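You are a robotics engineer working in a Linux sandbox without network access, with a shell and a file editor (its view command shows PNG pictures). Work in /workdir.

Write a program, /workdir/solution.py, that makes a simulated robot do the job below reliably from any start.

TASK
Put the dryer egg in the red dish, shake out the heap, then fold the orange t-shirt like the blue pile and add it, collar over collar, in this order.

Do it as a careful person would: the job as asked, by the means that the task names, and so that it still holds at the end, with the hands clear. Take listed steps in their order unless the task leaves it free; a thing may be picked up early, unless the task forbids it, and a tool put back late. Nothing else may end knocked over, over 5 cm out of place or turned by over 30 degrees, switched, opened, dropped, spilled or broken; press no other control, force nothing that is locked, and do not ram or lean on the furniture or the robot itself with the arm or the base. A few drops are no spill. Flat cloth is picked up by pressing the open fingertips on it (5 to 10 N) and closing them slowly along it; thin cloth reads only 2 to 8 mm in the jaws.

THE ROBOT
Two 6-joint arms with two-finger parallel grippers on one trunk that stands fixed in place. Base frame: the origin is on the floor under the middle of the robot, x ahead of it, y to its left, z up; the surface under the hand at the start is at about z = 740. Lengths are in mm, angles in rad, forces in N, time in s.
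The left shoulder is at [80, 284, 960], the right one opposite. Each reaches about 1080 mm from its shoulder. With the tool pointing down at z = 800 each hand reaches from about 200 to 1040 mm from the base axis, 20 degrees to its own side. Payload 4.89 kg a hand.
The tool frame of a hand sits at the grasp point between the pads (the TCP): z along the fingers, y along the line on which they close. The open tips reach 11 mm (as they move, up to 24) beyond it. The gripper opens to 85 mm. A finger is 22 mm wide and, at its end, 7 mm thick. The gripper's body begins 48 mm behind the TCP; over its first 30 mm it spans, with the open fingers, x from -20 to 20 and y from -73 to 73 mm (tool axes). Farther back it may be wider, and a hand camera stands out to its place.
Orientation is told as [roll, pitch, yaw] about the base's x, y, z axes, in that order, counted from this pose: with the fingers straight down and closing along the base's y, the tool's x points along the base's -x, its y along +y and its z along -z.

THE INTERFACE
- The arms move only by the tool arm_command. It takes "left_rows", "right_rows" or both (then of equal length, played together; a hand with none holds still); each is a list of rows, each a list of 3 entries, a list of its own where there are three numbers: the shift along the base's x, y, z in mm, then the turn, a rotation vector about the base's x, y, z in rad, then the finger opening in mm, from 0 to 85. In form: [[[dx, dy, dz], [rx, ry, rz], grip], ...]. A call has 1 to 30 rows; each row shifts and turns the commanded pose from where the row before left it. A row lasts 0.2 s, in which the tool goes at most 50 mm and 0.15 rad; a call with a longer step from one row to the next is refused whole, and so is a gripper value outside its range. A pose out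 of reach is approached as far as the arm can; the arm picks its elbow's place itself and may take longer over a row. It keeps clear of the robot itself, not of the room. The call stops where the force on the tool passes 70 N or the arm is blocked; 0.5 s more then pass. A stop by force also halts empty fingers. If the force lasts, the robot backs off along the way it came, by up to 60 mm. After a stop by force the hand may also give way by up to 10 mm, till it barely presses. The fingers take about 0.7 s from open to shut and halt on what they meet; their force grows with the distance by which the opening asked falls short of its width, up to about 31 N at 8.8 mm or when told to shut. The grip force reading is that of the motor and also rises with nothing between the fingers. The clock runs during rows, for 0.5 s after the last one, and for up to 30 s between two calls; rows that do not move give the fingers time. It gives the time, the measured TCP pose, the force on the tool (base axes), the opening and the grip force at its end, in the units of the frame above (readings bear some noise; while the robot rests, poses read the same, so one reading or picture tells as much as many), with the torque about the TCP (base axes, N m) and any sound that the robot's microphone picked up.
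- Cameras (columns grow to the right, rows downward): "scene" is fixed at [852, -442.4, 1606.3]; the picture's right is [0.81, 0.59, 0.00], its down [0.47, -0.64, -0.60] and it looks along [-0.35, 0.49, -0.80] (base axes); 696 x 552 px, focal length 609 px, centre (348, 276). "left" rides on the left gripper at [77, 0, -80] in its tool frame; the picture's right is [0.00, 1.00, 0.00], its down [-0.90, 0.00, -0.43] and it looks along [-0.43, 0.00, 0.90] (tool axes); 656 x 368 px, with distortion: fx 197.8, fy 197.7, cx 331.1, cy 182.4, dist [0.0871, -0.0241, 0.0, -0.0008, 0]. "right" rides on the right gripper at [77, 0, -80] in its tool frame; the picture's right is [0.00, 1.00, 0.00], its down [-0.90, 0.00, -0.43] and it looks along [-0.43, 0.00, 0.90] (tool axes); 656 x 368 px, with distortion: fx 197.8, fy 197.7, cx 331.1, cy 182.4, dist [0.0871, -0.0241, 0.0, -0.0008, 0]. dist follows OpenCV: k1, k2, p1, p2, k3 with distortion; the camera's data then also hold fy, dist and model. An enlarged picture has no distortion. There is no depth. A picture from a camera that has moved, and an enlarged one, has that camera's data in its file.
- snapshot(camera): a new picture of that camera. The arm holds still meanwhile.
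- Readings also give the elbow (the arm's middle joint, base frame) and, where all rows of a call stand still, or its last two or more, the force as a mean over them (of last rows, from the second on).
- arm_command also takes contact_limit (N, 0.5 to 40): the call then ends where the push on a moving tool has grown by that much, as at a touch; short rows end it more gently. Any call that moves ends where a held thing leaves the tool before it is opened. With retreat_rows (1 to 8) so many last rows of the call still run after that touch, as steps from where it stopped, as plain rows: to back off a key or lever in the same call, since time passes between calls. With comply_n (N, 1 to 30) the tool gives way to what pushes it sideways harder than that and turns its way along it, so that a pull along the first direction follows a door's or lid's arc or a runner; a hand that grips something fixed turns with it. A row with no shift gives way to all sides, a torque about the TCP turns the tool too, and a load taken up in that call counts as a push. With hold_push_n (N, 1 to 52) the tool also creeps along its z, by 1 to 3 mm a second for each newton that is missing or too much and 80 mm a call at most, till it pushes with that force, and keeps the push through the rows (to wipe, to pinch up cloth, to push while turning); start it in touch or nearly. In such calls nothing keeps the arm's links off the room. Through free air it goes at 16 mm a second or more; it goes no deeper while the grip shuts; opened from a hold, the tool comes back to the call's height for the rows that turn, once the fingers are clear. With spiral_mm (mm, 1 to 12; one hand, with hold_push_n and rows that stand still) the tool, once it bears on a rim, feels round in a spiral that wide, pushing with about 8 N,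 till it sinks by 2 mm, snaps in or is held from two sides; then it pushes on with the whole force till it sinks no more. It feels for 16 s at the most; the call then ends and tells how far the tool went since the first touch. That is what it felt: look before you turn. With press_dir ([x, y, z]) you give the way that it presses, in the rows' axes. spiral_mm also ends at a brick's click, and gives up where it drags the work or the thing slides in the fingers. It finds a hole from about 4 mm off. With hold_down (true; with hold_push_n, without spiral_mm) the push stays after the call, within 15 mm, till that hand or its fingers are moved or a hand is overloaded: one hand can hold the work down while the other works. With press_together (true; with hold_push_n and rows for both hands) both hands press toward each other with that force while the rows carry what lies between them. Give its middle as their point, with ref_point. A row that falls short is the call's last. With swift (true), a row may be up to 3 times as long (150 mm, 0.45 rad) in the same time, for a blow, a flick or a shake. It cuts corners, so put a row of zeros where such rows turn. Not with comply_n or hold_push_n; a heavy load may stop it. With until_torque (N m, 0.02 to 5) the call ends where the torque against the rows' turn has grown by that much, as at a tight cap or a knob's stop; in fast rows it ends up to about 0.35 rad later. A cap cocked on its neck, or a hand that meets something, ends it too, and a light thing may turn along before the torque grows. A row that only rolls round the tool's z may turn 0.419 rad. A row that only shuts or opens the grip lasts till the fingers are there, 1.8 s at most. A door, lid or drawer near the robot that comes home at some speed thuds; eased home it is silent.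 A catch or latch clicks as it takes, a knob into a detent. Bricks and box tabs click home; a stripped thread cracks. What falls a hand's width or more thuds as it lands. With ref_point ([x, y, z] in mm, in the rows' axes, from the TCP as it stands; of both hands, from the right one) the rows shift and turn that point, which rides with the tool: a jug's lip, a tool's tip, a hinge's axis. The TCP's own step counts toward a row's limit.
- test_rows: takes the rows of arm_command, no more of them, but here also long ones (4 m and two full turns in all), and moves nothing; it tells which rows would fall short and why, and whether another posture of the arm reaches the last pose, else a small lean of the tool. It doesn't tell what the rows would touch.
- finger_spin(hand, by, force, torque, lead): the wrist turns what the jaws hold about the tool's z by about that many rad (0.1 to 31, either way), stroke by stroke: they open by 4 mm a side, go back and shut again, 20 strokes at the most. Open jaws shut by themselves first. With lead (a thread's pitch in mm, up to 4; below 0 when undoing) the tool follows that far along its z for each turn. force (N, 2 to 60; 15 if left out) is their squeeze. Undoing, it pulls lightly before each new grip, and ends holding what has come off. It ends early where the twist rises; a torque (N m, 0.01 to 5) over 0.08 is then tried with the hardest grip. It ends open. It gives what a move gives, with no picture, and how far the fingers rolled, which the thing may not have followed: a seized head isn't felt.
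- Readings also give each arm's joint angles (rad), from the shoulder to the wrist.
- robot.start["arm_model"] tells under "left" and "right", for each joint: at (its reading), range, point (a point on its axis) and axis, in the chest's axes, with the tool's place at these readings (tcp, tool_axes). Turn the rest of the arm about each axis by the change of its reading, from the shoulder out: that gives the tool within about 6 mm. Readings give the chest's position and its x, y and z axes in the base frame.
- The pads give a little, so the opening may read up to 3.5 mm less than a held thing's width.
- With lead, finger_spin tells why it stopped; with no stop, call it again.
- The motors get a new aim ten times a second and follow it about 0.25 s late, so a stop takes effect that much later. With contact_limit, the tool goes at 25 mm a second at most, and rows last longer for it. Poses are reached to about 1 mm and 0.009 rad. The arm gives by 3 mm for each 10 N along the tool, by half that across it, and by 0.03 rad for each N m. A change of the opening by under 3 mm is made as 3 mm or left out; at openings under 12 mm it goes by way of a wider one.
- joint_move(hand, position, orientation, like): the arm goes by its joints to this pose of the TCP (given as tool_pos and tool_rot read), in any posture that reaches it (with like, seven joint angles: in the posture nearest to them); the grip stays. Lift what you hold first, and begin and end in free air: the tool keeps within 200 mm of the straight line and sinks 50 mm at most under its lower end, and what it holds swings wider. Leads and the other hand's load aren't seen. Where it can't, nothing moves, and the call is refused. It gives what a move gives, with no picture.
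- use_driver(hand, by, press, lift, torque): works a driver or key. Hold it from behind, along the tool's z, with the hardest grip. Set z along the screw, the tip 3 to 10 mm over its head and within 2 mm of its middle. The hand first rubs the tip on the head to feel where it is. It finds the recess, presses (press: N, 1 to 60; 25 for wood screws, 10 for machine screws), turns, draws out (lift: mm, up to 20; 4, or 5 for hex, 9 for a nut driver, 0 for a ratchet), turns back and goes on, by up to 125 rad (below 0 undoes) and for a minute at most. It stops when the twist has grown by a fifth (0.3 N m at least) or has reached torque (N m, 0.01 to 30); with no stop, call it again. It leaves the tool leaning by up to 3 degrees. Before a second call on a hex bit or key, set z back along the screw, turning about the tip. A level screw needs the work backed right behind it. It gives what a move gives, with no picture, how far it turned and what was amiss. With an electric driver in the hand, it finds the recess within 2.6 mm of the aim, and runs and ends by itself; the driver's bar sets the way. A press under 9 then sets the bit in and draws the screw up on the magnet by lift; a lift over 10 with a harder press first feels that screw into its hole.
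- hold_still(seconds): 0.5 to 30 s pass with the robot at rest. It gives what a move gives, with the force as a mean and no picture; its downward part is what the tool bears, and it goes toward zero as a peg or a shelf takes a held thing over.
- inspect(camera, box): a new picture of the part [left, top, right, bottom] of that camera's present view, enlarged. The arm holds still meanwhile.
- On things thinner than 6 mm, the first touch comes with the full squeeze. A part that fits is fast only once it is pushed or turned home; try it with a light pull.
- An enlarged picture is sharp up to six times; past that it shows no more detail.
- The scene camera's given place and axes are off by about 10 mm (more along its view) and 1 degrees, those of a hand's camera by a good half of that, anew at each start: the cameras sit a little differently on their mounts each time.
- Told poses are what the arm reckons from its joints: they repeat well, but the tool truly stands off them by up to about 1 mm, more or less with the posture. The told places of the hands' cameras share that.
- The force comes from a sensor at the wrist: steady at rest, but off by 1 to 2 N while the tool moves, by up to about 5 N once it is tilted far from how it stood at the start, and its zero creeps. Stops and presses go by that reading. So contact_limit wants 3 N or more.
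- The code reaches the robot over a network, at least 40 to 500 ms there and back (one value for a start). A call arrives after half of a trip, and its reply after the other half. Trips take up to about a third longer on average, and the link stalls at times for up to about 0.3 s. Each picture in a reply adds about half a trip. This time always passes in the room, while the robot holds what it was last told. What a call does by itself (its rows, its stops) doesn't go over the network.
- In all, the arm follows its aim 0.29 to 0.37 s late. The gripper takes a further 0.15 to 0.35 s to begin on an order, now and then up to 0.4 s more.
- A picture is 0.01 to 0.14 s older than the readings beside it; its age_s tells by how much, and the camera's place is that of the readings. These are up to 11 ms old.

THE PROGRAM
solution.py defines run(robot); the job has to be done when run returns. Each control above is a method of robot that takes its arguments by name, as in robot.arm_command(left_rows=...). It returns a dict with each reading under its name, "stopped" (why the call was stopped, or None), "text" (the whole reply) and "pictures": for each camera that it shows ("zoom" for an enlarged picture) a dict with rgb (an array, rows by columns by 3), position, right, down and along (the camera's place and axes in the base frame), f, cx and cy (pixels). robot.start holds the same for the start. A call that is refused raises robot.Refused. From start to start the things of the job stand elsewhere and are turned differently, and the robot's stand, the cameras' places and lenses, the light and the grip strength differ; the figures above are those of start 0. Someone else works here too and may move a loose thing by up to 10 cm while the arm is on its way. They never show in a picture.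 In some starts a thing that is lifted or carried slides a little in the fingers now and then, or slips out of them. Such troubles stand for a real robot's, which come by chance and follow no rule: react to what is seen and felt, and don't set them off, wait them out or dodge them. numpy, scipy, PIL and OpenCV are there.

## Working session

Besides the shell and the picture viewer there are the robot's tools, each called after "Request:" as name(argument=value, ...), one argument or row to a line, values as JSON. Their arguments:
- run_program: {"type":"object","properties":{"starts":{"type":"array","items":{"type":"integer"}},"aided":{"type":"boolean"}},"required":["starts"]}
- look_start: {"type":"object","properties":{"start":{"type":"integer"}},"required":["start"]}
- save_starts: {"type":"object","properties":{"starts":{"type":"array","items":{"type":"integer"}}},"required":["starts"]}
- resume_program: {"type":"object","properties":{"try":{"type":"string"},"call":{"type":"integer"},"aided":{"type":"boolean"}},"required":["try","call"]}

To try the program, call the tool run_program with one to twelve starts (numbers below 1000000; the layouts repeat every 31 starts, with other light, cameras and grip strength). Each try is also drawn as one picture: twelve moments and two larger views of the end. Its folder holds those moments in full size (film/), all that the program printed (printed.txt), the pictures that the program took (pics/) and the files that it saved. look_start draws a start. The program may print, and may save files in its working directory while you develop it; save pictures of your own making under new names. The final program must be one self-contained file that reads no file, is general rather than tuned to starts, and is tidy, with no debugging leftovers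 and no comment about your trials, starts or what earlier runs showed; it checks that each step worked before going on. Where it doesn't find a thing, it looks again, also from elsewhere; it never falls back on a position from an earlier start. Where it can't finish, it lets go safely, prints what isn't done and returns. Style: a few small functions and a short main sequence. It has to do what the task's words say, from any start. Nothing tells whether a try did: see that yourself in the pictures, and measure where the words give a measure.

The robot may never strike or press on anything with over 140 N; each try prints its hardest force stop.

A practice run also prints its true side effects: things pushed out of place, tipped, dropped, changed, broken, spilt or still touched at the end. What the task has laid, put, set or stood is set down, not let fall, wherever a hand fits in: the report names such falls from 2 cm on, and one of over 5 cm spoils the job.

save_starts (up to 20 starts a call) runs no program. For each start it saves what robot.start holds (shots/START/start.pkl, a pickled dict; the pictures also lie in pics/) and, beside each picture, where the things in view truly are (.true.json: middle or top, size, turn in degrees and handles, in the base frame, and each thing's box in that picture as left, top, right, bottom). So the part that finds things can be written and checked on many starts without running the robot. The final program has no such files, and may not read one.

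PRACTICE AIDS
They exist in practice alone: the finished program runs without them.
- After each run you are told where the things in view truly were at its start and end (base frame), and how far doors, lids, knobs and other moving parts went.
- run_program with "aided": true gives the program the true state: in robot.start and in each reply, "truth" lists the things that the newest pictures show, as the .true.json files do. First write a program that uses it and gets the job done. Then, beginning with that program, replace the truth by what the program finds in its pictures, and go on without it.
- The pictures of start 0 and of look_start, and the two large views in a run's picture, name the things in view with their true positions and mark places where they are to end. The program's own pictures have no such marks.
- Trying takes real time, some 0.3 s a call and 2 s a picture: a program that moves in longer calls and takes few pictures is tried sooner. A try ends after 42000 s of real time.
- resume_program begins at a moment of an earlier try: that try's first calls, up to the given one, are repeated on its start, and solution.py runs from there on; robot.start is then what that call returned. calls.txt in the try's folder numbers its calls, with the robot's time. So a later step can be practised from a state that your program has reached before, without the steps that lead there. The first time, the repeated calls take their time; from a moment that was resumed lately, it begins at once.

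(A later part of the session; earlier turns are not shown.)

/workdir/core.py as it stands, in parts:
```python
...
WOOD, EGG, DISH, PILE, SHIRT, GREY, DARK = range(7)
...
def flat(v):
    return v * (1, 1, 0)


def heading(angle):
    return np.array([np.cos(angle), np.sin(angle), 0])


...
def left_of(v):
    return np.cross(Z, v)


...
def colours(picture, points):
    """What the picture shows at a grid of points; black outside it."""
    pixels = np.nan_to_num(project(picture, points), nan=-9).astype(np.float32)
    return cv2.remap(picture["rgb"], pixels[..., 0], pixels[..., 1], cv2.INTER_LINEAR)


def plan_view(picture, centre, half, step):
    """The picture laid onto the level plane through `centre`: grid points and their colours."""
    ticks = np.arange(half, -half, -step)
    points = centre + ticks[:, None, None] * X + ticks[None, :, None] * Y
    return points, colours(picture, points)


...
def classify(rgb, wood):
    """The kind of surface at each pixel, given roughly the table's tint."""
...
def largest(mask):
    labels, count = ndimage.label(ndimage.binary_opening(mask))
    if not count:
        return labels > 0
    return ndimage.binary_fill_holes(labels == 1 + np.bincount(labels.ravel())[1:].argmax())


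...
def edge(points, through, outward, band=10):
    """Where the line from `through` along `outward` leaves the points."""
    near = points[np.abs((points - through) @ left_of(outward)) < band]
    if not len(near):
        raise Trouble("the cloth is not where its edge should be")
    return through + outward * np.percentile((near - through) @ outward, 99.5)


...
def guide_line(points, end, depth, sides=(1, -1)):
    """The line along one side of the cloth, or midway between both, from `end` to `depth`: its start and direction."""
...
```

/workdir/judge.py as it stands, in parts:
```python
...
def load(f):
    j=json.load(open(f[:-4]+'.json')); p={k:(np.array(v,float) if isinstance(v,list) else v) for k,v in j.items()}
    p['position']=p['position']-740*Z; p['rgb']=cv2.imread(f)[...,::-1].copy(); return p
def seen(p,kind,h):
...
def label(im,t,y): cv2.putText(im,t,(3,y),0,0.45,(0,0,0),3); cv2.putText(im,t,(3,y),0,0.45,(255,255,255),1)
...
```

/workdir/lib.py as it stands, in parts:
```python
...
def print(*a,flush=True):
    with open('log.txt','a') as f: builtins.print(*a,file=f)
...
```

View /workdir/tmp/v.png

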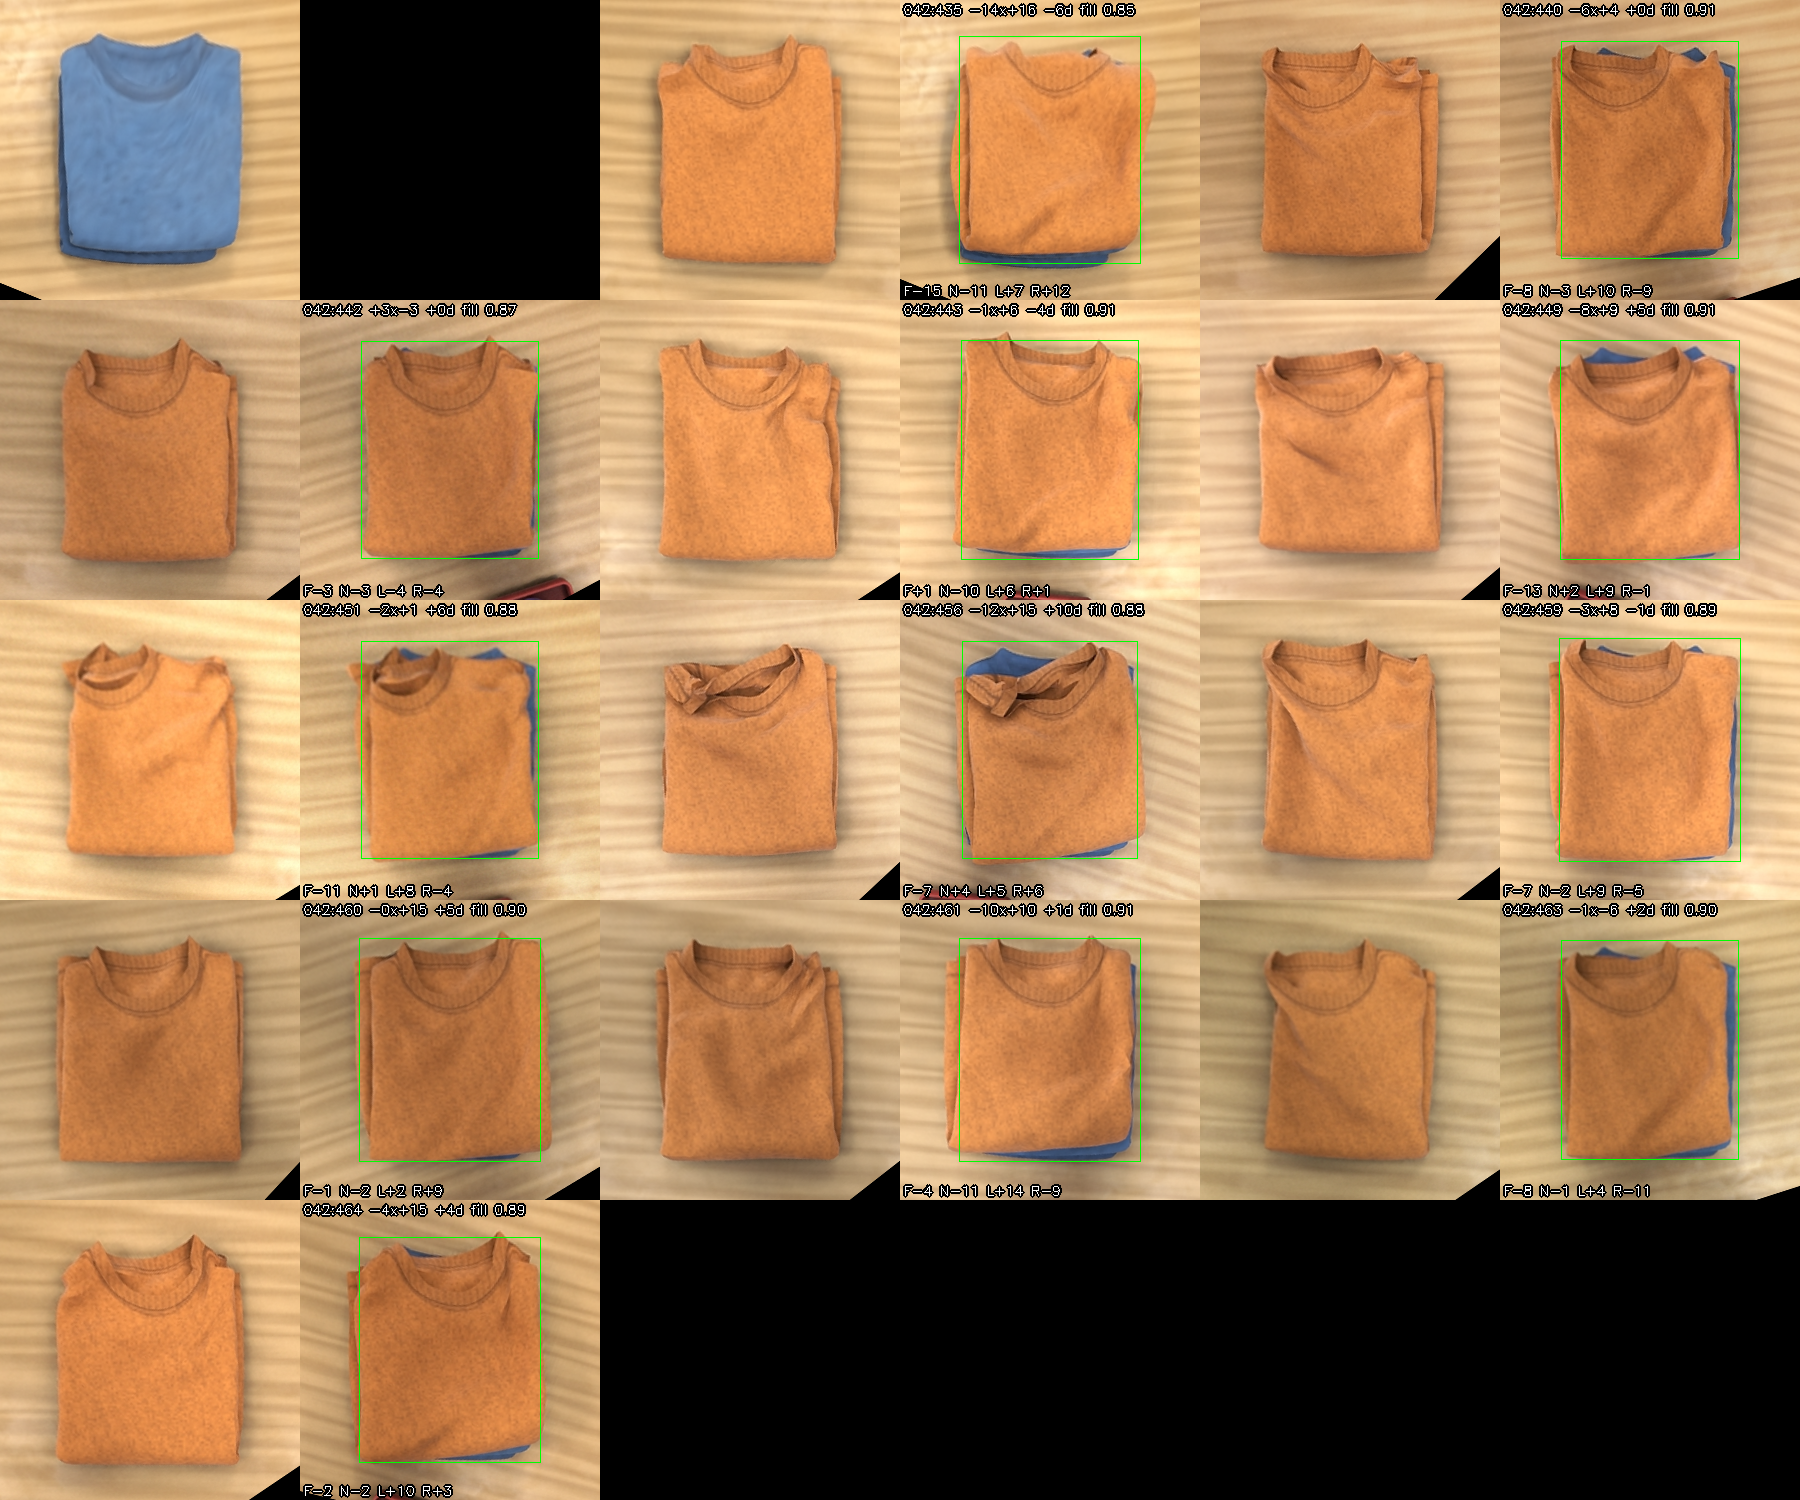

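```bash
cd /workdir && cat > strips.py <<'EOF'
"""python strips.py RUNS : flat, left-folded and strip views (collar end) from the program's own pictures"""
import sys,glob,re; sys.path.insert(0,'/workdir')
from judge import *
def seen2(p,h):
    c=p['position']+p['along']*(h-p['position'][2])/p['along'][2]; G,rgb=plan_view(p,c,400,1.5)
    return flat(G[largest(ndimage.binary_closing(classify(rgb,W)==SHIRT,iterations=2))])
def neck(P,hem,axis):
    """lateral places of the two collar tips"""
    u,v=(hem-P)@axis,(P-hem)@left_of(axis); return [v[m][np.argsort(u[m]-0.0*abs(v[m]))[-12:]].mean() for m in((v>10)&(v<95),(v<-10)&(v>-95))]
L=[]
for r in sorted([r for p in sys.argv[1].split(',') for r in glob.glob('runs/'+p)]):
    A=sorted(glob.glob(r+'/pics/*.png')); k=max(i for i,f in enumerate(A) if f.endswith('_right.png')); ah=heading(np.pi/4) if int(r.split('start')[1])%31==1 else X
    fl,one,st=[load(A[k-j]) for j in(6,4,1)]; F,O,S=seen2(fl,4),seen2(one,4),seen2(st,6)
    hem,axis=guide_line(F,ah,200); t=neck(F,hem,axis); v=(F-hem)@left_of(axis)
    h2,a2=guide_line(S,ah,0.8*np.ptp(S@ah)); n=np.percentile((h2-S)@a2,99.9); t2=neck(S,h2,a2)
    e=[(edge(S,h2-(n-d)*a2,s*left_of(a2),8)-h2)@left_of(a2) for d in(45,80) for s in(1,-1)]
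    print(r[5:],f'flat L{np.ptp(F@axis):.0f} l{v.max():.0f} r{-v.min():.0f} neck {np.mean(t):+.0f}(w{t[0]-t[1]:.0f}) | strip L{n:.0f} neck {np.mean(t2):+.0f}(w{t2[0]-t2[1]:.0f}) sides45 {e[0]:.0f}/{e[1]:.0f} sides80 {e[2]:.0f}/{e[3]:.0f}')
    for p,c,a,half,w in((fl,hem-300*axis,axis,270,300),(st,h2-(n-120)*a2,a2,140,190)):
        y=np.linspace(150,-150,200)*(1 if p is fl else .95); x=np.linspace(half,-half,w)
        im=colours(p,c+5*Z+(np.linspace(1,-1,190)*(170 if p is fl else 140))[:,None,None]*a+x[None,:,None]*left_of(a)); im[::6,w//2]=(0,0,255); label(im,r[-3:],14); L.append(im)
while len(L)%8: L.append(L[len(L)%2]*0)
cv2.imwrite('tmp/v.png',np.vstack([np.hstack(L[i:i+8]) for i in range(0,len(L),8)])[...,::-1])
EOF
python strips.py '042_*'
```

```text
042_start435 flat L435 l252 r211 neck +23(w70) | strip L433 neck -1(w93) sides45 87/-84 sides80 87/-88
042_start440 flat L426 l244 r214 neck +24(w73) | strip L423 neck +25(w91) sides45 80/-81 sides80 82/-83
042_start442 flat L437 l256 r231 neck +15(w87) | strip L434 neck +3(w95) sides45 84/-87 sides80 84/-86
042_start443 flat L435 l245 r212 neck +20(w68) | strip L432 neck +6(w93) sides45 85/-83 sides80 84/-86
042_start449 flat L431 l246 r222 neck +20(w71) | strip L431 neck +9(w90) sides45 86/-85 sides80 87/-87
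042_start451 flat L414 l249 r220 neck +17(w64) | strip L423 neck +0(w28) sides45 76/-73 sides80 79/-76
042_start456 flat L425 l250 r227 neck -5(w36) | strip L421 neck -5(w82) sides45 75/-81 sides80 86/-85
042_start459 flat L418 l249 r223 neck +8(w54) | strip L434 neck +23(w93) sides45 84/-87 sides80 84/-85
042_start460 flat L436 l252 r227 neck +13(w72) | strip L434 neck -0(w99) sides45 86/-85 sides80 89/-86
042_start461 flat L435 l246 r227 neck +19(w81) | strip L437 neck +7(w95) sides45 83/-81 sides80 85/-83
042_start463 flat L422 l257 r228 neck +3(w44) | strip L427 neck +21(w95) sides45 78/-78 sides80 80/-81
042_start464 flat L429 l248 r227 neck -2(w31) | strip L431 neck -13(w83) sides45 82/-89 sides80 89/-89
```

View /workdir/tmp/v.png

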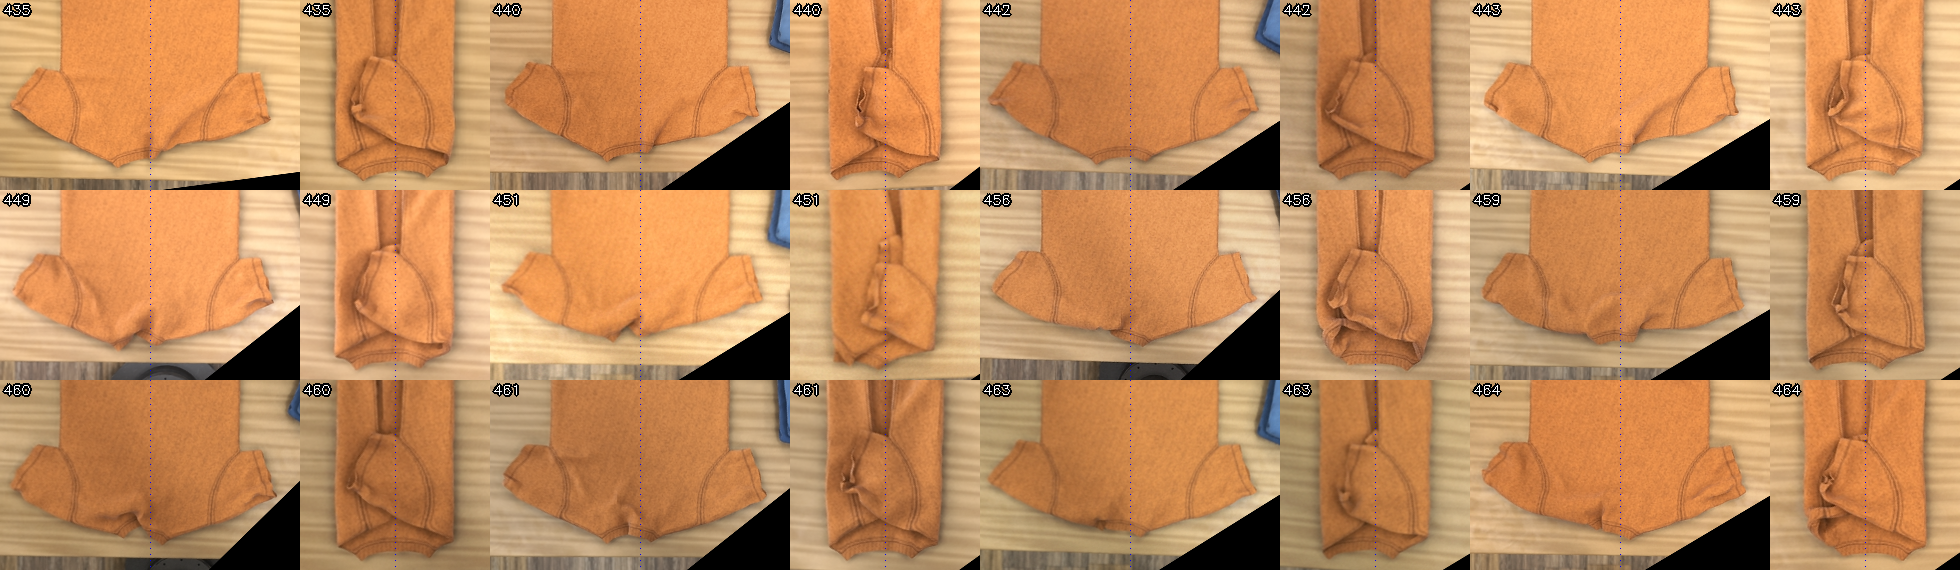

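```bash
cd /workdir && ls && wc -l core.py && cat core.py
```

```text
__pycache__
core.py
dev.py
exp.py
judge.py
lib.py
mock.py
mont.py
mont2.py
pics
relief.py
runs
shots
shots.py
solution.py
start0
strips.py
tmp
836 core.py
"""Puts the dryer egg in its dish, shakes out the heap, folds the t-shirt and adds it to the pile.

Lengths are in mm. Directions on the table are as the robot sees them, and heights count from the table top.
"""
import itertools

import cv2
import numpy as np
from scipy import ndimage
from scipy.optimize import least_squares, minimize
from scipy.spatial.distance import cdist
from scipy.spatial.transform import Rotation
from scipy.special import expit
from scipy.stats import theilslopes

X, Y, Z = np.eye(3)
TABLE_HEIGHT = 740
HANDS = ("left", "right")
SIDE = {"left": 1, "right": -1}
SHOULDER = {hand: np.array([60, 420 * SIDE[hand], 220]) for hand in HANDS}
DRAG = 8  # how far a fold drags the cloth along
HIGH_ARC = (0.8, 0.3), (0.6, 0.6), (0, 0.85), (-0.6, 0.6)
LOW_ARC = (0.8, 0.18), (0.4, 0.3), (-0.1, 0.35), (-0.5, 0.3), (-0.8, 0.2)  # rolls a flap over without it hanging
LAG = 8  # how far the lower half falls behind when the folded shirt is drawn to the right
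TILTS = sorted(np.arange(-5, 11) / 10, key=abs)

WOOD, EGG, DISH, PILE, SHIRT, GREY, DARK = range(7)
NAMES = {EGG: "dryer egg", DISH: "red dish", PILE: "blue pile", SHIRT: "orange t-shirt"}
# log(R/G) and log(G/B) of each kind of surface, less those of the table.
TINTS = np.array([(0, 0), (.03, -.75), (.58, -.23), (-.45, -.58), (.26, .21), (-.19, -.31)])


class Trouble(Exception):
    """A step did not work."""


# Geometry

def unit(v):
    return v / np.linalg.norm(v)


def flat(v):
    return v * (1, 1, 0)


def heading(angle):
    return np.array([np.cos(angle), np.sin(angle), 0])


def bearing(v):
    return np.arctan2(v[1], v[0])


def left_of(v):
    return np.cross(Z, v)


def nearest_turn(angle, period, near):
    return (angle - near + period / 2) % period + near - period / 2


# The arms

def pose(tip, yaw=0.0, roll=0.0, lean=0.0, grip=0.0):
    """Place of the shut fingertips, the hand's turn and its opening.

    At yaw 0 the fingers close along y; roll points them toward y, lean toward x.
    """
    return np.array([*tip, yaw, roll, lean, grip], float)


def tool(p):
    """TCP and rotation for a pose."""
    turn = Rotation.from_euler("ZXY", p[3:6] * (1, 1, -1))
    return p[:3] + turn.apply(24 * Z), turn


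def shortening(opening):
    """How far the fingertips stand back at this opening from where they are when shut."""
    return 56.1 - np.sqrt(57.15 ** 2 - (opening / 2 - 5) ** 2)


def arm(hand, p):
    """The reach left over at a pose, outward or inward, and balls (x, y, z, radius) that cover the arm there."""
    tcp, turn = tool(p)
    ahead, across, back = turn.as_matrix().T
    side, shoulder, wrist = SIDE[hand], SHOULDER[hand], tcp + 242 * back
    away = flat(wrist - shoulder)
    radial = heading(bearing(away) + side * np.arcsin(min(1, 134 / np.linalg.norm(away))))
    offset = side * left_of(radial)
    knuckle = wrist - 100 * unit(np.cross(left_of(radial), back))
    r, z = (knuckle - shoulder) @ radial, knuckle[2] - shoulder[2]
    span = np.hypot(r, z)
    rise = np.arctan2(z, r) + np.arccos(np.clip((span ** 2 + 425 ** 2 - 392 ** 2) / (850 * span), -1, 1))
    elbow = shoulder + 425 * (np.cos(rise) * radial + np.sin(rise) * Z)
    limbs = [(shoulder - 138 * offset, elbow - 138 * offset, 58), (elbow, knuckle + 127 * offset, 48),
             (knuckle + 127 * offset, knuckle, 45), (knuckle, wrist, 45), (wrist + 50 * back, tcp + 100 * back, 45),
             (tcp + 65 * back - 45 * across, tcp + 65 * back + 45 * across, 28),
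             (tcp + 85 * back, tcp + 85 * back - 77 * ahead, 25), (tcp + 60 * back, tcp, 20)]
    balls = np.vstack([np.linspace([*a, r], [*b, r], 9) for a, b, r in limbs])
    return min(817 - span, np.linalg.norm(away) - 280), balls


def gap(a, b):
    return (cdist(a[:, :3], b[:, :3]) - a[:, 3:] - b[:, 3]).min()


def easiest(choices):
    """Picks one pose for each hand, the earlier the better, so that the arms reach and keep apart: (strain, step)."""
    rated = [[(p, rank, *arm(hand, p)) for rank, p in enumerate(poses)] for hand, poses in choices.items()]

    def strain(combination):
        total = sum(0.7 * rank + max(0, 20 - spare) for _, rank, spare, _ in combination)
        if len(combination) == 2:
            total += max(0, 35 - gap(*(entry[3] for entry in combination)))
        return total

    best = min(itertools.product(*rated), key=strain)
    return strain(best), {hand: entry[0] for hand, entry in zip(choices, best)}


def tilted(hand, p, level):
    """The pose with the fingers ever more tilted from or to the shoulder; `level` keeps its roll."""
    away = unit(flat(p[:3] - SHOULDER[hand]))
    roll, lean = away @ left_of(heading(p[3])), away @ heading(p[3])
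    if level:
        roll, lean = 0, np.copysign(0.65, lean)
    return [p + pose(11 * abs(np.sin(t * lean)) * Z, 0, t * roll, t * lean) for t in TILTS]


def within_reach(step, level=False):
    return easiest({hand: tilted(hand, p, level) for hand, p in step.items()})[1]


def halfway(hand, a, b, early):
    """The pose between two others, bowed away from the shoulder; `early` gives it the second's height and turn."""
    middle = (a + b) / 2
    if early:
        middle[2:] = b[2:]
    away, *ends = (flat(p[:3] - SHOULDER[hand]) for p in (middle, a, b))
    radius = min(380, np.linalg.norm(ends, axis=1).mean())
    return middle + pose(unit(away) * max(0, radius - np.linalg.norm(away)))


# Pictures

def project(picture, points):
    d = points - picture["position"]
    depth = d @ picture["along"]
    depth = np.where(depth > 1, depth, np.nan)
    x, y = d @ picture["right"] / depth, d @ picture["down"] / depth
    if picture.get("dist") is not None:
        k1, k2, p1, p2, k3 = picture["dist"]
        r2 = np.where(x * x + y * y < 3.2, x * x + y * y, np.nan)
        k = 1 + k1 * r2 + k2 * r2 ** 2 + k3 * r2 ** 3
        x, y = x * k + 2 * p1 * x * y + p2 * (r2 + 2 * x * x), y * k + p1 * (r2 + 2 * y * y) + 2 * p2 * x * y
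    return np.stack([picture["cx"] + picture["f"] * x, picture["cy"] + picture.get("fy", picture["f"]) * y], -1)


def colours(picture, points):
    """What the picture shows at a grid of points; black outside it."""
    pixels = np.nan_to_num(project(picture, points), nan=-9).astype(np.float32)
    return cv2.remap(picture["rgb"], pixels[..., 0], pixels[..., 1], cv2.INTER_LINEAR)


def plan_view(picture, centre, half, step):
    """The picture laid onto the level plane through `centre`: grid points and their colours."""
    ticks = np.arange(half, -half, -step)
    points = centre + ticks[:, None, None] * X + ticks[None, :, None] * Y
    return points, colours(picture, points)


def remounted(picture, error):
    """The picture with its camera shifted and turned in its own axes."""
    axes = np.array([picture["right"], picture["down"], picture["along"]]).T
    right, down, along = (axes @ Rotation.from_rotvec(error[3:]).as_matrix()).T
    return dict(picture, position=picture["position"] + axes @ error[:3], right=right, down=down, along=along)


def tint(rgb):
    logs = np.log(cv2.GaussianBlur(rgb.astype(np.float32), (0, 0), 0.8) + 4)
    return logs[..., :2] - logs[..., 1:]


def classify(rgb, wood):
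    """The kind of surface at each pixel, given roughly the table's tint."""
    shade = tint(rgb) - wood
    for _ in range(2):
        kinds = np.linalg.norm(shade[..., None, :] - TINTS, axis=-1).argmin(-1)
        kinds[rgb.max(-1) < 55] = DARK
        if (kinds == WOOD).any():
            shade = shade - np.median(shade[kinds == WOOD], 0)
    return kinds


def surfaces(rgb, wood):
    """Kinds of surface in a wide view, where the duller floor is not taken for the table, and the table's tint."""
    light = cv2.GaussianBlur(rgb[..., 0], (0, 0), 1.5)
    woody = classify(rgb, wood) == WOOD
    wood = np.median(tint(rgb)[woody & (light >= np.percentile(light[woody], 75))], 0)
    kinds = classify(rgb, wood)
    kinds[(kinds == WOOD) & (light < cv2.threshold(light[woody], 0, 255, cv2.THRESH_OTSU)[0])] = GREY
    return kinds, wood


def largest(mask):
    labels, count = ndimage.label(ndimage.binary_opening(mask))
    if not count:
        return labels > 0
    return ndimage.binary_fill_holes(labels == 1 + np.bincount(labels.ravel())[1:].argmax())


# Outlines

def rectangle(points, roughly):
    """Centre, axis nearest to `roughly`, and (length, width) of the least box round the points."""
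    centre, _, degrees = cv2.minAreaRect(points[:, :2].astype(np.float32))
    axis = max((heading(np.radians(degrees + 90 * k)) for k in range(4)), key=lambda v: v @ roughly)
    return np.array([*centre, 0]), axis, (np.ptp(points @ axis), np.ptp(points @ left_of(axis)))


def folded_outline(points):
    """Like rectangle, for a folded shirt: the axis points to the end that the neck notches."""
    centre, axis, size = rectangle(points, X)
    if size[0] < size[1]:
        axis, size = left_of(axis), size[::-1]
    return centre, min(axis, -axis, key=lambda end: (edge(points, centre, end) - centre) @ end), np.array(size)


def edge(points, through, outward, band=10):
    """Where the line from `through` along `outward` leaves the points."""
    near = points[np.abs((points - through) @ left_of(outward)) < band]
    if not len(near):
        raise Trouble("the cloth is not where its edge should be")
    return through + outward * np.percentile((near - through) @ outward, 99.5)


def corners(points, end):
    """The left and the right corner of the cloth's end that lies toward `end`, seen along it."""
    return [flat(points[np.argsort(points @ (end + side * left_of(end)))[-4:]].mean(0)) for side in (1, -1)]


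def guide_line(points, end, depth, sides=(1, -1)):
    """The line along one side of the cloth, or midway between both, from `end` to `depth`: its start and direction."""
    start = np.mean(corners(points, end), 0)
    marks = [np.mean([edge(points, start - d * end, side * left_of(end)) for side in sides], 0)
             for d in np.linspace(40, depth, 6)]
    axis = unit(np.mean(marks[:3], 0) - np.mean(marks[3:], 0))
    middle = np.mean(marks, 0)
    return middle + ((start - middle) @ axis) * axis, axis


def longest(points, roughly):
    """The direction of the longest line through the points."""
    hull = cv2.convexHull(points[:, :2].astype(np.float32))[:, 0]
    a, b = np.unravel_index(cdist(hull, hull).argmax(), (len(hull), len(hull)))
    line = unit(np.append(hull[a] - hull[b], 0))
    return line if line @ roughly > 0 else -line


def loose_end(points, outward, depth, toward):
    """Where to take the end of the cloth that sticks out along `outward`, near its side that lies `toward`."""
    end = flat(points[points @ outward > (points @ outward).max() - depth])
    across = left_of(outward) * np.sign(left_of(outward) @ toward)
    low, high = np.percentile(end @ across, (2, 98))
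    middle = end.mean(0)
    middle += across * (max((low + high) / 2, high - 22) - middle @ across)
    return edge(end, middle, outward, 12) - 14 * outward


def fit_table(points, votes):
    """The rectangle that takes in the most votes: centre, axis away from the robot, half depth and half length."""
    def loss(x):
        d, ahead = points[::2, ::2] - (*x[:2], 0), heading(x[2] / 500)
        inside = expit((x[3] - abs(d @ ahead)) / 5) * expit((x[4] - abs(d @ left_of(ahead))) / 5)
        return -(votes[::2, ::2] * inside).sum()

    top = points[largest(ndimage.binary_opening(votes > 0, iterations=4))]
    across = np.linalg.svd(top - top.mean(0), full_matrices=False)[2][1]
    centre, ahead, size = rectangle(top, across * np.sign(across[0]))
    x = minimize(loss, [*centre[:2], 500 * bearing(ahead), size[0] / 2, size[1] / 2], method="BFGS",
                 options={"maxiter": 30}).x
    return np.array([*x[:2], 0]), heading(x[2] / 500), x[3], x[4]


class Cell:
    """The robot with what it has learnt of its surroundings."""

    def __init__(self, robot):
        self.robot = robot
        self.state = dict(robot.start)
        self.aim = {hand: pose(0 * Z, grip=min(85, self.state[hand + "_gripper_width"])) for hand in HANDS}
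        self.take_measured_poses(HANDS)
        self.lookouts = itertools.cycle(((500, 315, 416), (450, 520, 416), (600, 230, 380)))
        self.mount = np.zeros(6)
        self.wood = np.array([0.19, 0.31])
        self.table = self.fold_size = self.pile = None
        self.places, self.creases, self.shirt_length = {}, {}, 0
        self.origin, self.ahead, self.left = 0 * X, X, Y

    def take_measured_poses(self, hands):
        for hand in hands:
            turn = Rotation.from_euler("xyz", self.state[hand + "_tool_rot"])
            yaw, roll, pitch = turn.as_euler("ZXY")
            tip = self.state[hand + "_tool_pos"] - turn.apply(24 * Z) - TABLE_HEIGHT * Z
            self.aim[hand] = pose(tip, nearest_turn(yaw, 2 * np.pi, self.aim[hand][3]), roll, -pitch, self.aim[hand][6])

    def go(self, *steps, pace=49, **options):
        """Runs through steps {hand: pose}. Gives the reason if the robot stopped early, else None."""
        hands = [hand for hand in HANDS if any(hand in step for step in steps)]
        rows = {hand: [] for hand in hands}
        for step in steps:
            count = 1
            for hand, p in step.items():
                change = p - self.aim[hand]
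                twist = np.abs(change[3:6]).sum()
                count = max(count, (np.linalg.norm(change[:3]) + 24 * twist) / pace,
                            twist / (0.44 if options.get("swift") else 0.147))
            for hand in hands:
                goal = step.get(hand, self.aim[hand])
                path = [tool(p) for p in np.linspace(self.aim[hand], goal, int(np.ceil(count)) + 1)]
                rows[hand] += [[(b - a).tolist(), (s * r.inv()).as_rotvec().tolist(), goal[6]]
                               for (a, r), (b, s) in zip(path, path[1:])]
                self.aim[hand] = goal
        for first in range(0, len(rows[hands[0]]), 30):
            self.state.update(self.robot.arm_command(
                **{hand + "_rows": rows[hand][first:first + 30] for hand in hands}, **options))
            reason = self.state["stopped"] or ("out of reach" if "out of reach" in self.state["text"] else None)
            if reason:
                self.take_measured_poses(hands)
                return reason
        return None

    def reach(self, *steps, **options):
        """Like go, but an early stop is trouble."""
        reason = self.go(*steps, **options)
        if reason:
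            raise Trouble(reason)

    def move(self, *steps, **options):
        """Like reach, with the hands tilted as far as the arms need."""
        self.reach(*map(within_reach, steps), **options)

    def travel(self, step):
        """Takes the hands through free air, one after the other if the arms would else come too close."""
        def route(early, turns):
< truncated lines 368-568 >
...240)))

    least = max(((dish - middle) @ left).max() + 280, ((pile - middle) @ left).max() + 250)
    places = [middle + aside * left for aside in np.linspace(min(least, length - 285), length - 285, 60)]
    cell.origin, cell.ahead = near_edge(cell, min(places, key=stretch), ahead)
    cell.left = left_of(cell.ahead)


# The egg

def set_egg_down(cell, place, yaw):
    """Carries the egg low over to a place and lowers it till it touches. Tells whether it got all the way down."""
    cell.move({"right": cell.shifted("right", (54 - cell.aim["right"][2]) * Z)},
              {"right": pose(place + 54 * Z, yaw, grip=30)})
    if cell.state["right_gripper_width"] < 36:
        raise Trouble("the egg slipped out of the fingers")
    cell.go({"right": cell.shifted("right", -50 * Z)}, pace=3, contact_limit=4)
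    return cell.aim["right"][2] < 24


def egg_is_in_dish(cell):
    dish = rectangle(cell.find(DISH, 24, 300), X)[0]
    return np.linalg.norm(flat(cell.find(EGG, 24, 300).mean(0)) - dish) < 40


def put_egg_in_dish(cell):
    """Takes the egg across its waist and sets it in the dish; puts it back if it meets something on the way down."""
    dish, along, _ = rectangle(cell.find(DISH, 24, 350), X)
    shell = cell.find(EGG, 23, 240)
    egg = flat(shell.mean(0))
    lengthwise = np.linalg.svd(shell - shell.mean(0), full_matrices=False)[2][0]
    if np.linalg.norm(dish - egg) < 125:
        lengthwise = dish - egg
    yaw = nearest_turn(bearing(lengthwise), np.pi, bearing(egg - SHOULDER["right"]) - 0.2)
    cell.move(*({"right": pose(egg + height * Z, yaw, grip=85)} for height in (90, 50)))
    cell.move({"right": pose(egg + 6 * Z, yaw, grip=85)}, pace=5, contact_limit=6)
    cell.go({"right": cell.shifted("right", grip=30)})
    if cell.state["right_gripper_width"] < 36:
        raise Trouble("the fingers missed the egg")
    if not set_egg_down(cell, dish, nearest_turn(bearing(along) + np.pi / 4, np.pi / 2, yaw)):
        set_egg_down(cell, egg, yaw)
    cell.places[EGG] = cell.aim["right"][:3]
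    cell.let_go(["right"], 56)
    if not egg_is_in_dish(cell):
        raise Trouble("the egg is not in the dish")


# Spreading the shirt

def draw_out(cell, distance=165):
    """Pulls the loose end on the heap's right away from it, which bares the other end too."""
    cloth = cell.find(SHIRT, 3, 450)
    end = cloth[(cloth @ longest(cloth, cell.left)).argmin()]
    outward = unit(flat(end - cloth.mean(0)))
    start = loose_end(cloth, outward, 18, cell.ahead)
    pull = unit(0.5 * unit(flat(SHOULDER["right"] - start)) - cell.left)
    hand = "left" if (start + distance / 2 * pull)[1] > 0 else "right"
    yaw = cell.yaw_across(hand, left_of(outward))
    cell.park()
    cell.pinch({hand: (start, yaw)}, 40)
    cell.move(*({hand: pose(start + along * pull + height * Z, yaw)}
                for along, height in ((20, 20), (distance - 20, 20), (distance, 3))), pace=35)
    cell.check_hold([hand])
    cell.let_go([hand])
    cell.places[SHIRT] = cloth.mean(0) + distance / 2 * pull


def shake_out(cell, stroke=45):
    """Lifts the shirt by the cuffs, pulls it taut, shakes it and lays it down with the hem away from the robot."""
    cloth = cell.find(SHIRT, 3, 500)
    lies_open = np.ptp(cloth @ cell.ahead) > 280 and np.ptp(cloth @ cell.left) > 400
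    line = cell.left if lies_open else longest(cloth, cell.left)
    ends = {hand: loose_end(cloth, SIDE[hand] * line, 30, cell.ahead) for hand in HANDS}
    yaws = {hand: cell.yaw_across(hand, left_of(line)) for hand in HANDS}
    cell.pinch({hand: (ends[hand], yaws[hand]) for hand in HANDS}, 40)
    cell.move({hand: pose(ends[hand] + 140 * Z, yaws[hand]) for hand in HANDS}, cell.abreast(230, 355, 360))
    cell.go(cell.abreast(230, 355, 580), pace=10, contact_limit=3)
    cell.check_hold(HANDS)
    span = np.linalg.norm(cell.aim["left"][:3] - cell.aim["right"][:3])
    cell.move(*(cell.abreast(230, 400 + swing, span - 24) for swing in (stroke, stroke, -stroke, -stroke) * 3),
              pace=140, swift=True)
    cell.move(*(cell.abreast(depth, height, span - slack) for depth, height, slack in
                ((343, 295, 0), (303, 245, 0), (103, 65, 6), (63, 25, 12), (33, 2, 20))))
    cell.check_hold(HANDS)
    cell.let_go(HANDS)
    cell.places[SHIRT] = cell.spot(160)


def pull_flat(cell, depth=432):
    """Lifts the hem till the top of the shirt drops open over the table's edge, then draws all of it onto the table."""
    ends = corners(cell.find(SHIRT, 4, 600), cell.ahead)
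    across = unit(ends[0] - ends[1])
    axis, span = -left_of(across), np.linalg.norm(ends[0] - ends[1]) - 30
    cell.pinch({hand: (end - 4 * axis - 15 * SIDE[hand] * across, cell.yaw_across(hand, axis))
                for hand, end in zip(HANDS, ends)}, 44)
    swing = ((25, 260), (55, 260), (85, 262), *[(100, 265)] * 6, (75, 275), (50, 305))
    cell.move(*(cell.abreast(45 + radius * np.cos(np.radians(angle)), radius * np.sin(np.radians(angle)), span)
                for angle, radius in swing),
              *(cell.abreast(depth - short, height, span) for short, height in ((70, 100), (25, 25), (0, 4))))
    cell.check_hold(HANDS)
    cell.let_go(HANDS)
    cell.places[SHIRT] = cell.spot(230)


def spread(cell):
    """Shakes the shirt out, lays it flat and checks by its outline that it lies open."""
    shake_out(cell)
    pull_flat(cell)
    cloth = cell.find(SHIRT, 4, 600)
    hem, axis = guide_line(cloth, cell.ahead, 200)
    across, (length, width) = (cloth - hem) @ left_of(axis), cell.fold_size
    if (np.ptp(cloth @ axis) < 1.8 * length or min(across.max(), -across.min()) < 0.9 * width
            or np.linalg.norm(np.subtract(*corners(cloth, axis))) < 1.55 * width):
        raise Trouble("the shirt does not lie flat")


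# Folding

def fold(cell, edges, crease, outward, arc, opening, inset, tilt, drop, slide=0, brush=0, drift=lambda: 0 * Z):
    """Takes the cloth's edge at {hand: point} and lays it over the crease line.

    The cloth is first drawn outward by `slide`. `arc` is the hands' way, out from the crease and up, in lengths of
    the flap; at its third point `drift` tells how far to shift the rest. The hands end tilted by `tilt`, `drop` high.
    """
    yaws = {hand: cell.yaw_across(hand, outward) for hand in edges}
    cell.pinch({hand: (point - inset * outward, yaws[hand]) for hand, point in edges.items()}, opening)
    taken = {hand: cell.shifted(hand, 6 * Z) for hand in edges}
    if slide:
        cell.move({hand: p + pose(slide * outward + 6 * Z) for hand, p in taken.items()}, pace=30)
    steps = [{} for _ in range(len(arc) + 1)]
    for hand, point in edges.items():
        flap = (point - crease) @ outward - inset - DRAG
        hinge = flat(point) - (inset + flap - slide) * outward
        roll = tilt * left_of(heading(yaws[hand])) @ outward
        for step, (out, up) in zip(steps, [*(flap * np.array(arc)), (opening / 2 - DRAG - flap, drop)]):
            step[hand] = pose(hinge + out * outward + up * Z, yaws[hand], roll * np.clip(0.2 - out / flap, 0, 1))
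    if cell.go(*map(within_reach, steps[:3]), pace=35) or not cell.holds(edges):
        cell.move(taken, pace=35)
        raise Trouble("the edge could not be lifted")
    shift = pose(drift())
    steps = [{hand: p + shift for hand, p in step.items()} for step in steps[3:]]
    if cell.go(*map(within_reach, steps), pace=35):
        cell.move(steps[-1], pace=35)
    cell.let_go(edges, 40, -outward, brush)


def fold_side(cell, side, crease, axis):
    """Folds in what lies beyond the crease on the left (1) or the right (-1), by the hem's corner and the sleeve."""
    outward = side * left_of(axis)

    def strain(edges):
        return easiest({hand: tilted(hand, pose(point, cell.yaw_across(hand, outward)), True)
                        for hand, point in edges.items()})[0]

    for _ in range(3):
        cloth = cell.find(SHIRT, 4, 600)
        points = edge(cloth, crease - 18 * axis, outward), edge(cloth, crease - 315 * axis, outward, 5)
        points = [point for point in points if (point - crease) @ outward > 25]
        if not points:
            return
        edges = min((dict(zip(hands, points)) for hands in (HANDS, HANDS[::-1])), key=strain)
        fold(cell, edges, crease, outward, HIGH_ARC, opening=42, inset=4, tilt=0.5, drop=8 if side == 1 else 12)
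    raise Trouble("the side does not stay folded in")


def fold_left_side(cell):
    """Creases the shirt half the pile's width from its middle line."""
    if "left" not in cell.creases:
        hem, axis = guide_line(cell.find(SHIRT, 4, 600), cell.ahead, 200)
        cell.creases["left"] = hem + (cell.fold_size[1] / 2 + DRAG - 2) * left_of(axis), axis
    fold_side(cell, 1, *cell.creases["left"])


def fold_right_side(cell):
    """Creases the shirt the pile's width from its left edge, less what the bends add."""
    if "right" not in cell.creases:
        hem, axis = guide_line(cell.find(SHIRT, 4, 600), cell.ahead, 360, [1])
        cell.creases["right"] = hem - (cell.fold_size[1] - 20) * left_of(axis), axis
    fold_side(cell, -1, *cell.creases["right"])


def hem_drift(cell, expected, axis):
    """How far the hem's right corner lies from where it is expected, seen from the right hand as it stands."""
    picture = remounted(cell.picture(cell.robot.snapshot(camera="right")), cell.mount)
    points, rgb = plan_view(picture, expected + 8 * Z, 160, 1.5)
    end = largest((classify(rgb, cell.wood) == SHIRT) & ((points - expected) @ axis > -70))
    shift = corners(points[end], axis)[1] - expected if end.any() else 0 * Z
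    return shift if np.linalg.norm(shift) < 50 else 0 * Z


def fold_in_half(cell):
    """Lays the collar end over the hem end, to the pile's length; first draws the shirt taut and within reach."""
    cloth = cell.find(SHIRT, 6, 600)
    hem, axis = guide_line(cloth, cell.ahead, 0.8 * np.ptp(cloth @ cell.ahead))
    length, left = np.percentile((hem - cloth) @ axis, 99.9), left_of(axis)
    cell.shirt_length = max(cell.shirt_length, length)
    if length < 1.2 * cell.fold_size[0]:
        raise Trouble("the shirt is too short to be folded over")
    chest = hem - (length - 80) * axis
    shoulders = {hand: edge(cloth, edge(cloth, chest, SIDE[hand] * left, 25) - 14 * SIDE[hand] * left, -axis, 6)
                 for hand in HANDS}
    stretch = max(np.linalg.norm(flat(hem + SIDE[hand] * 80 * left - SHOULDER[hand])) for hand in HANDS)
    nearer, slack = np.clip(stretch - 800, 0, 150), cell.shirt_length - length
    crease = hem - (length - cell.fold_size[0] - 22) * axis
    corner = corners(cloth, axis)[1] - (nearer + DRAG) * axis
    cell.places[SHIRT] = crease + (cell.fold_size[0] / 2 - nearer - slack) * axis
    fold(cell, shoulders, crease, -axis, LOW_ARC, opening=48, inset=10, tilt=0.6, drop=16, slide=nearer + slack,
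         brush=35, drift=lambda: hem_drift(cell, corner, axis) + LAG * left)
    if np.abs(rectangle(cell.find(SHIRT, 18, 400), axis)[2] - cell.fold_size).max() > 35:
        raise Trouble("the shirt is not folded to the pile's size")


# The pile

def scoop(cell, point, inward, bite, angles):
    """Takes all layers of an edge in the right hand: one finger rests on the cloth, the other slides in under it."""
    _, across, back = tool(pose(point, *angles))[1].as_matrix().T
    across *= np.sign(across @ inward)
    resting = point + bite * inward + 11 * abs(np.sin(angles[2])) * Z
    first, *shutting = (pose(resting + span * (across / 2 - flat(across)) - shortening(span) * back, *angles, grip=span)
                        for span in (*np.linspace(70, 12, 13), 6))
    shutting[-1][6] = 0
    cell.travel(within_reach({"right": first + pose(130 * Z)}))
    cell.reach(*({"right": first + pose(height * Z)} for height in (40, 10, 0, 0)))
    cell.reach(*({"right": p} for p in shutting + 2 * shutting[-1:]))
    cell.check_hold(["right"])


def draw_onto(cell, centre, axis, at=98, bite=40, slant=0.45, swerve=0.15):
    """Takes the folded shirt by its right side, `at` from the fold, and draws it sideways onto the pile.

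    The shirt trails like a cart, so the hand swings out past the pile's middle line to bring it in square.
    """
    cloth, (length, width) = cell.find(SHIRT, 18, 400), cell.fold_size
    middle, back = guide_line(cloth, -cell.ahead, 160)
    trail, laid = left_of(-back), left_of(axis)
    side = edge(cloth, middle - at * back, -trail)
    yaw = cell.yaw_across("right", trail)
    turn = nearest_turn(bearing(laid) - bearing(trail), 2 * np.pi, 0)
    if abs(turn) > 1 or (side - centre) @ laid < width / 2 + 20:
        raise Trouble("the shirt cannot be drawn onto the pile from where it lies")
    goal = centre + (at + 6 - length / 2) * axis + ((side - middle) @ trail + bite - 15) * laid
    # For a far pile the hand leans from the outset, so that it does not twist the cloth on the way.
    lean = min(0.55, within_reach({"right": pose(goal + 54 * Z, yaw + turn, slant)})["right"][5])
    slant -= 0.4 * lean
    scoop(cell, side, trail, bite, (yaw, slant, lean))
    start, run_up = flat(cell.aim["right"][:3]), width - bite + 52
    approach = laid + (0.05 - swerve * (start - goal) @ axis / max(100, (start - goal) @ laid - run_up)) * axis
    away = unit(goal + run_up * approach - start)
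    path = [(start + 20 * away, 30, 0), (start + 60 * away, 75, turn / 3)]
    path += [(goal + out * approach, height, turn)
             for out, height in ((run_up, 90), (run_up - 70, 115), (45, 115), (12, 85), (0, 54))]
    cell.move(*({"right": pose(place + height * Z, yaw + turned, slant, lean)} for place, height, turned in path),
              pace=30)
    cell.check_hold(["right"])
    cell.let_go(["right"], 36, -laid)


def add_to_pile(cell):
    """Finds how the pile lies now and lays the shirt on it the same way round."""
    centre, axis, size = folded_outline(cell.find(PILE, 34, 400))
    if np.abs(size - cell.fold_size).max() > 20:
        raise Trouble("the pile is partly covered")
    draw_onto(cell, centre, axis)
    cell.pile, cell.places[SHIRT] = (centre, axis), centre


def check_pile(cell):
    """Checks that the shirt's edges lie over those of the pile."""
    centre, axis = cell.pile
    offsets = (cell.find(SHIRT, 52, 400) - centre) @ np.array([axis, left_of(axis)]).T
    misfit = np.abs(np.abs(np.percentile(offsets, (0.2, 99.8), axis=0)) - cell.fold_size / 2).max()
    if misfit > 25:
        raise Trouble(f"an edge of the shirt is {misfit:.0f} mm off the pile's")


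JOB = (("put the dryer egg in the red dish", (survey, put_egg_in_dish)),
       ("shake out the heap", (calibrate, choose_work_area, draw_out, spread)),
       ("fold the t-shirt", (fold_left_side, fold_right_side, fold_in_half)),
       ("add it to the pile", (add_to_pile, check_pile)))


def run(robot):
    cell = Cell(robot)
    for done, (_, steps) in enumerate(JOB):
        if not all(map(cell.persist, steps)):
            print("Not done:", "; ".join(name for name, _ in JOB[done:]))
            break
    cell.park()
```

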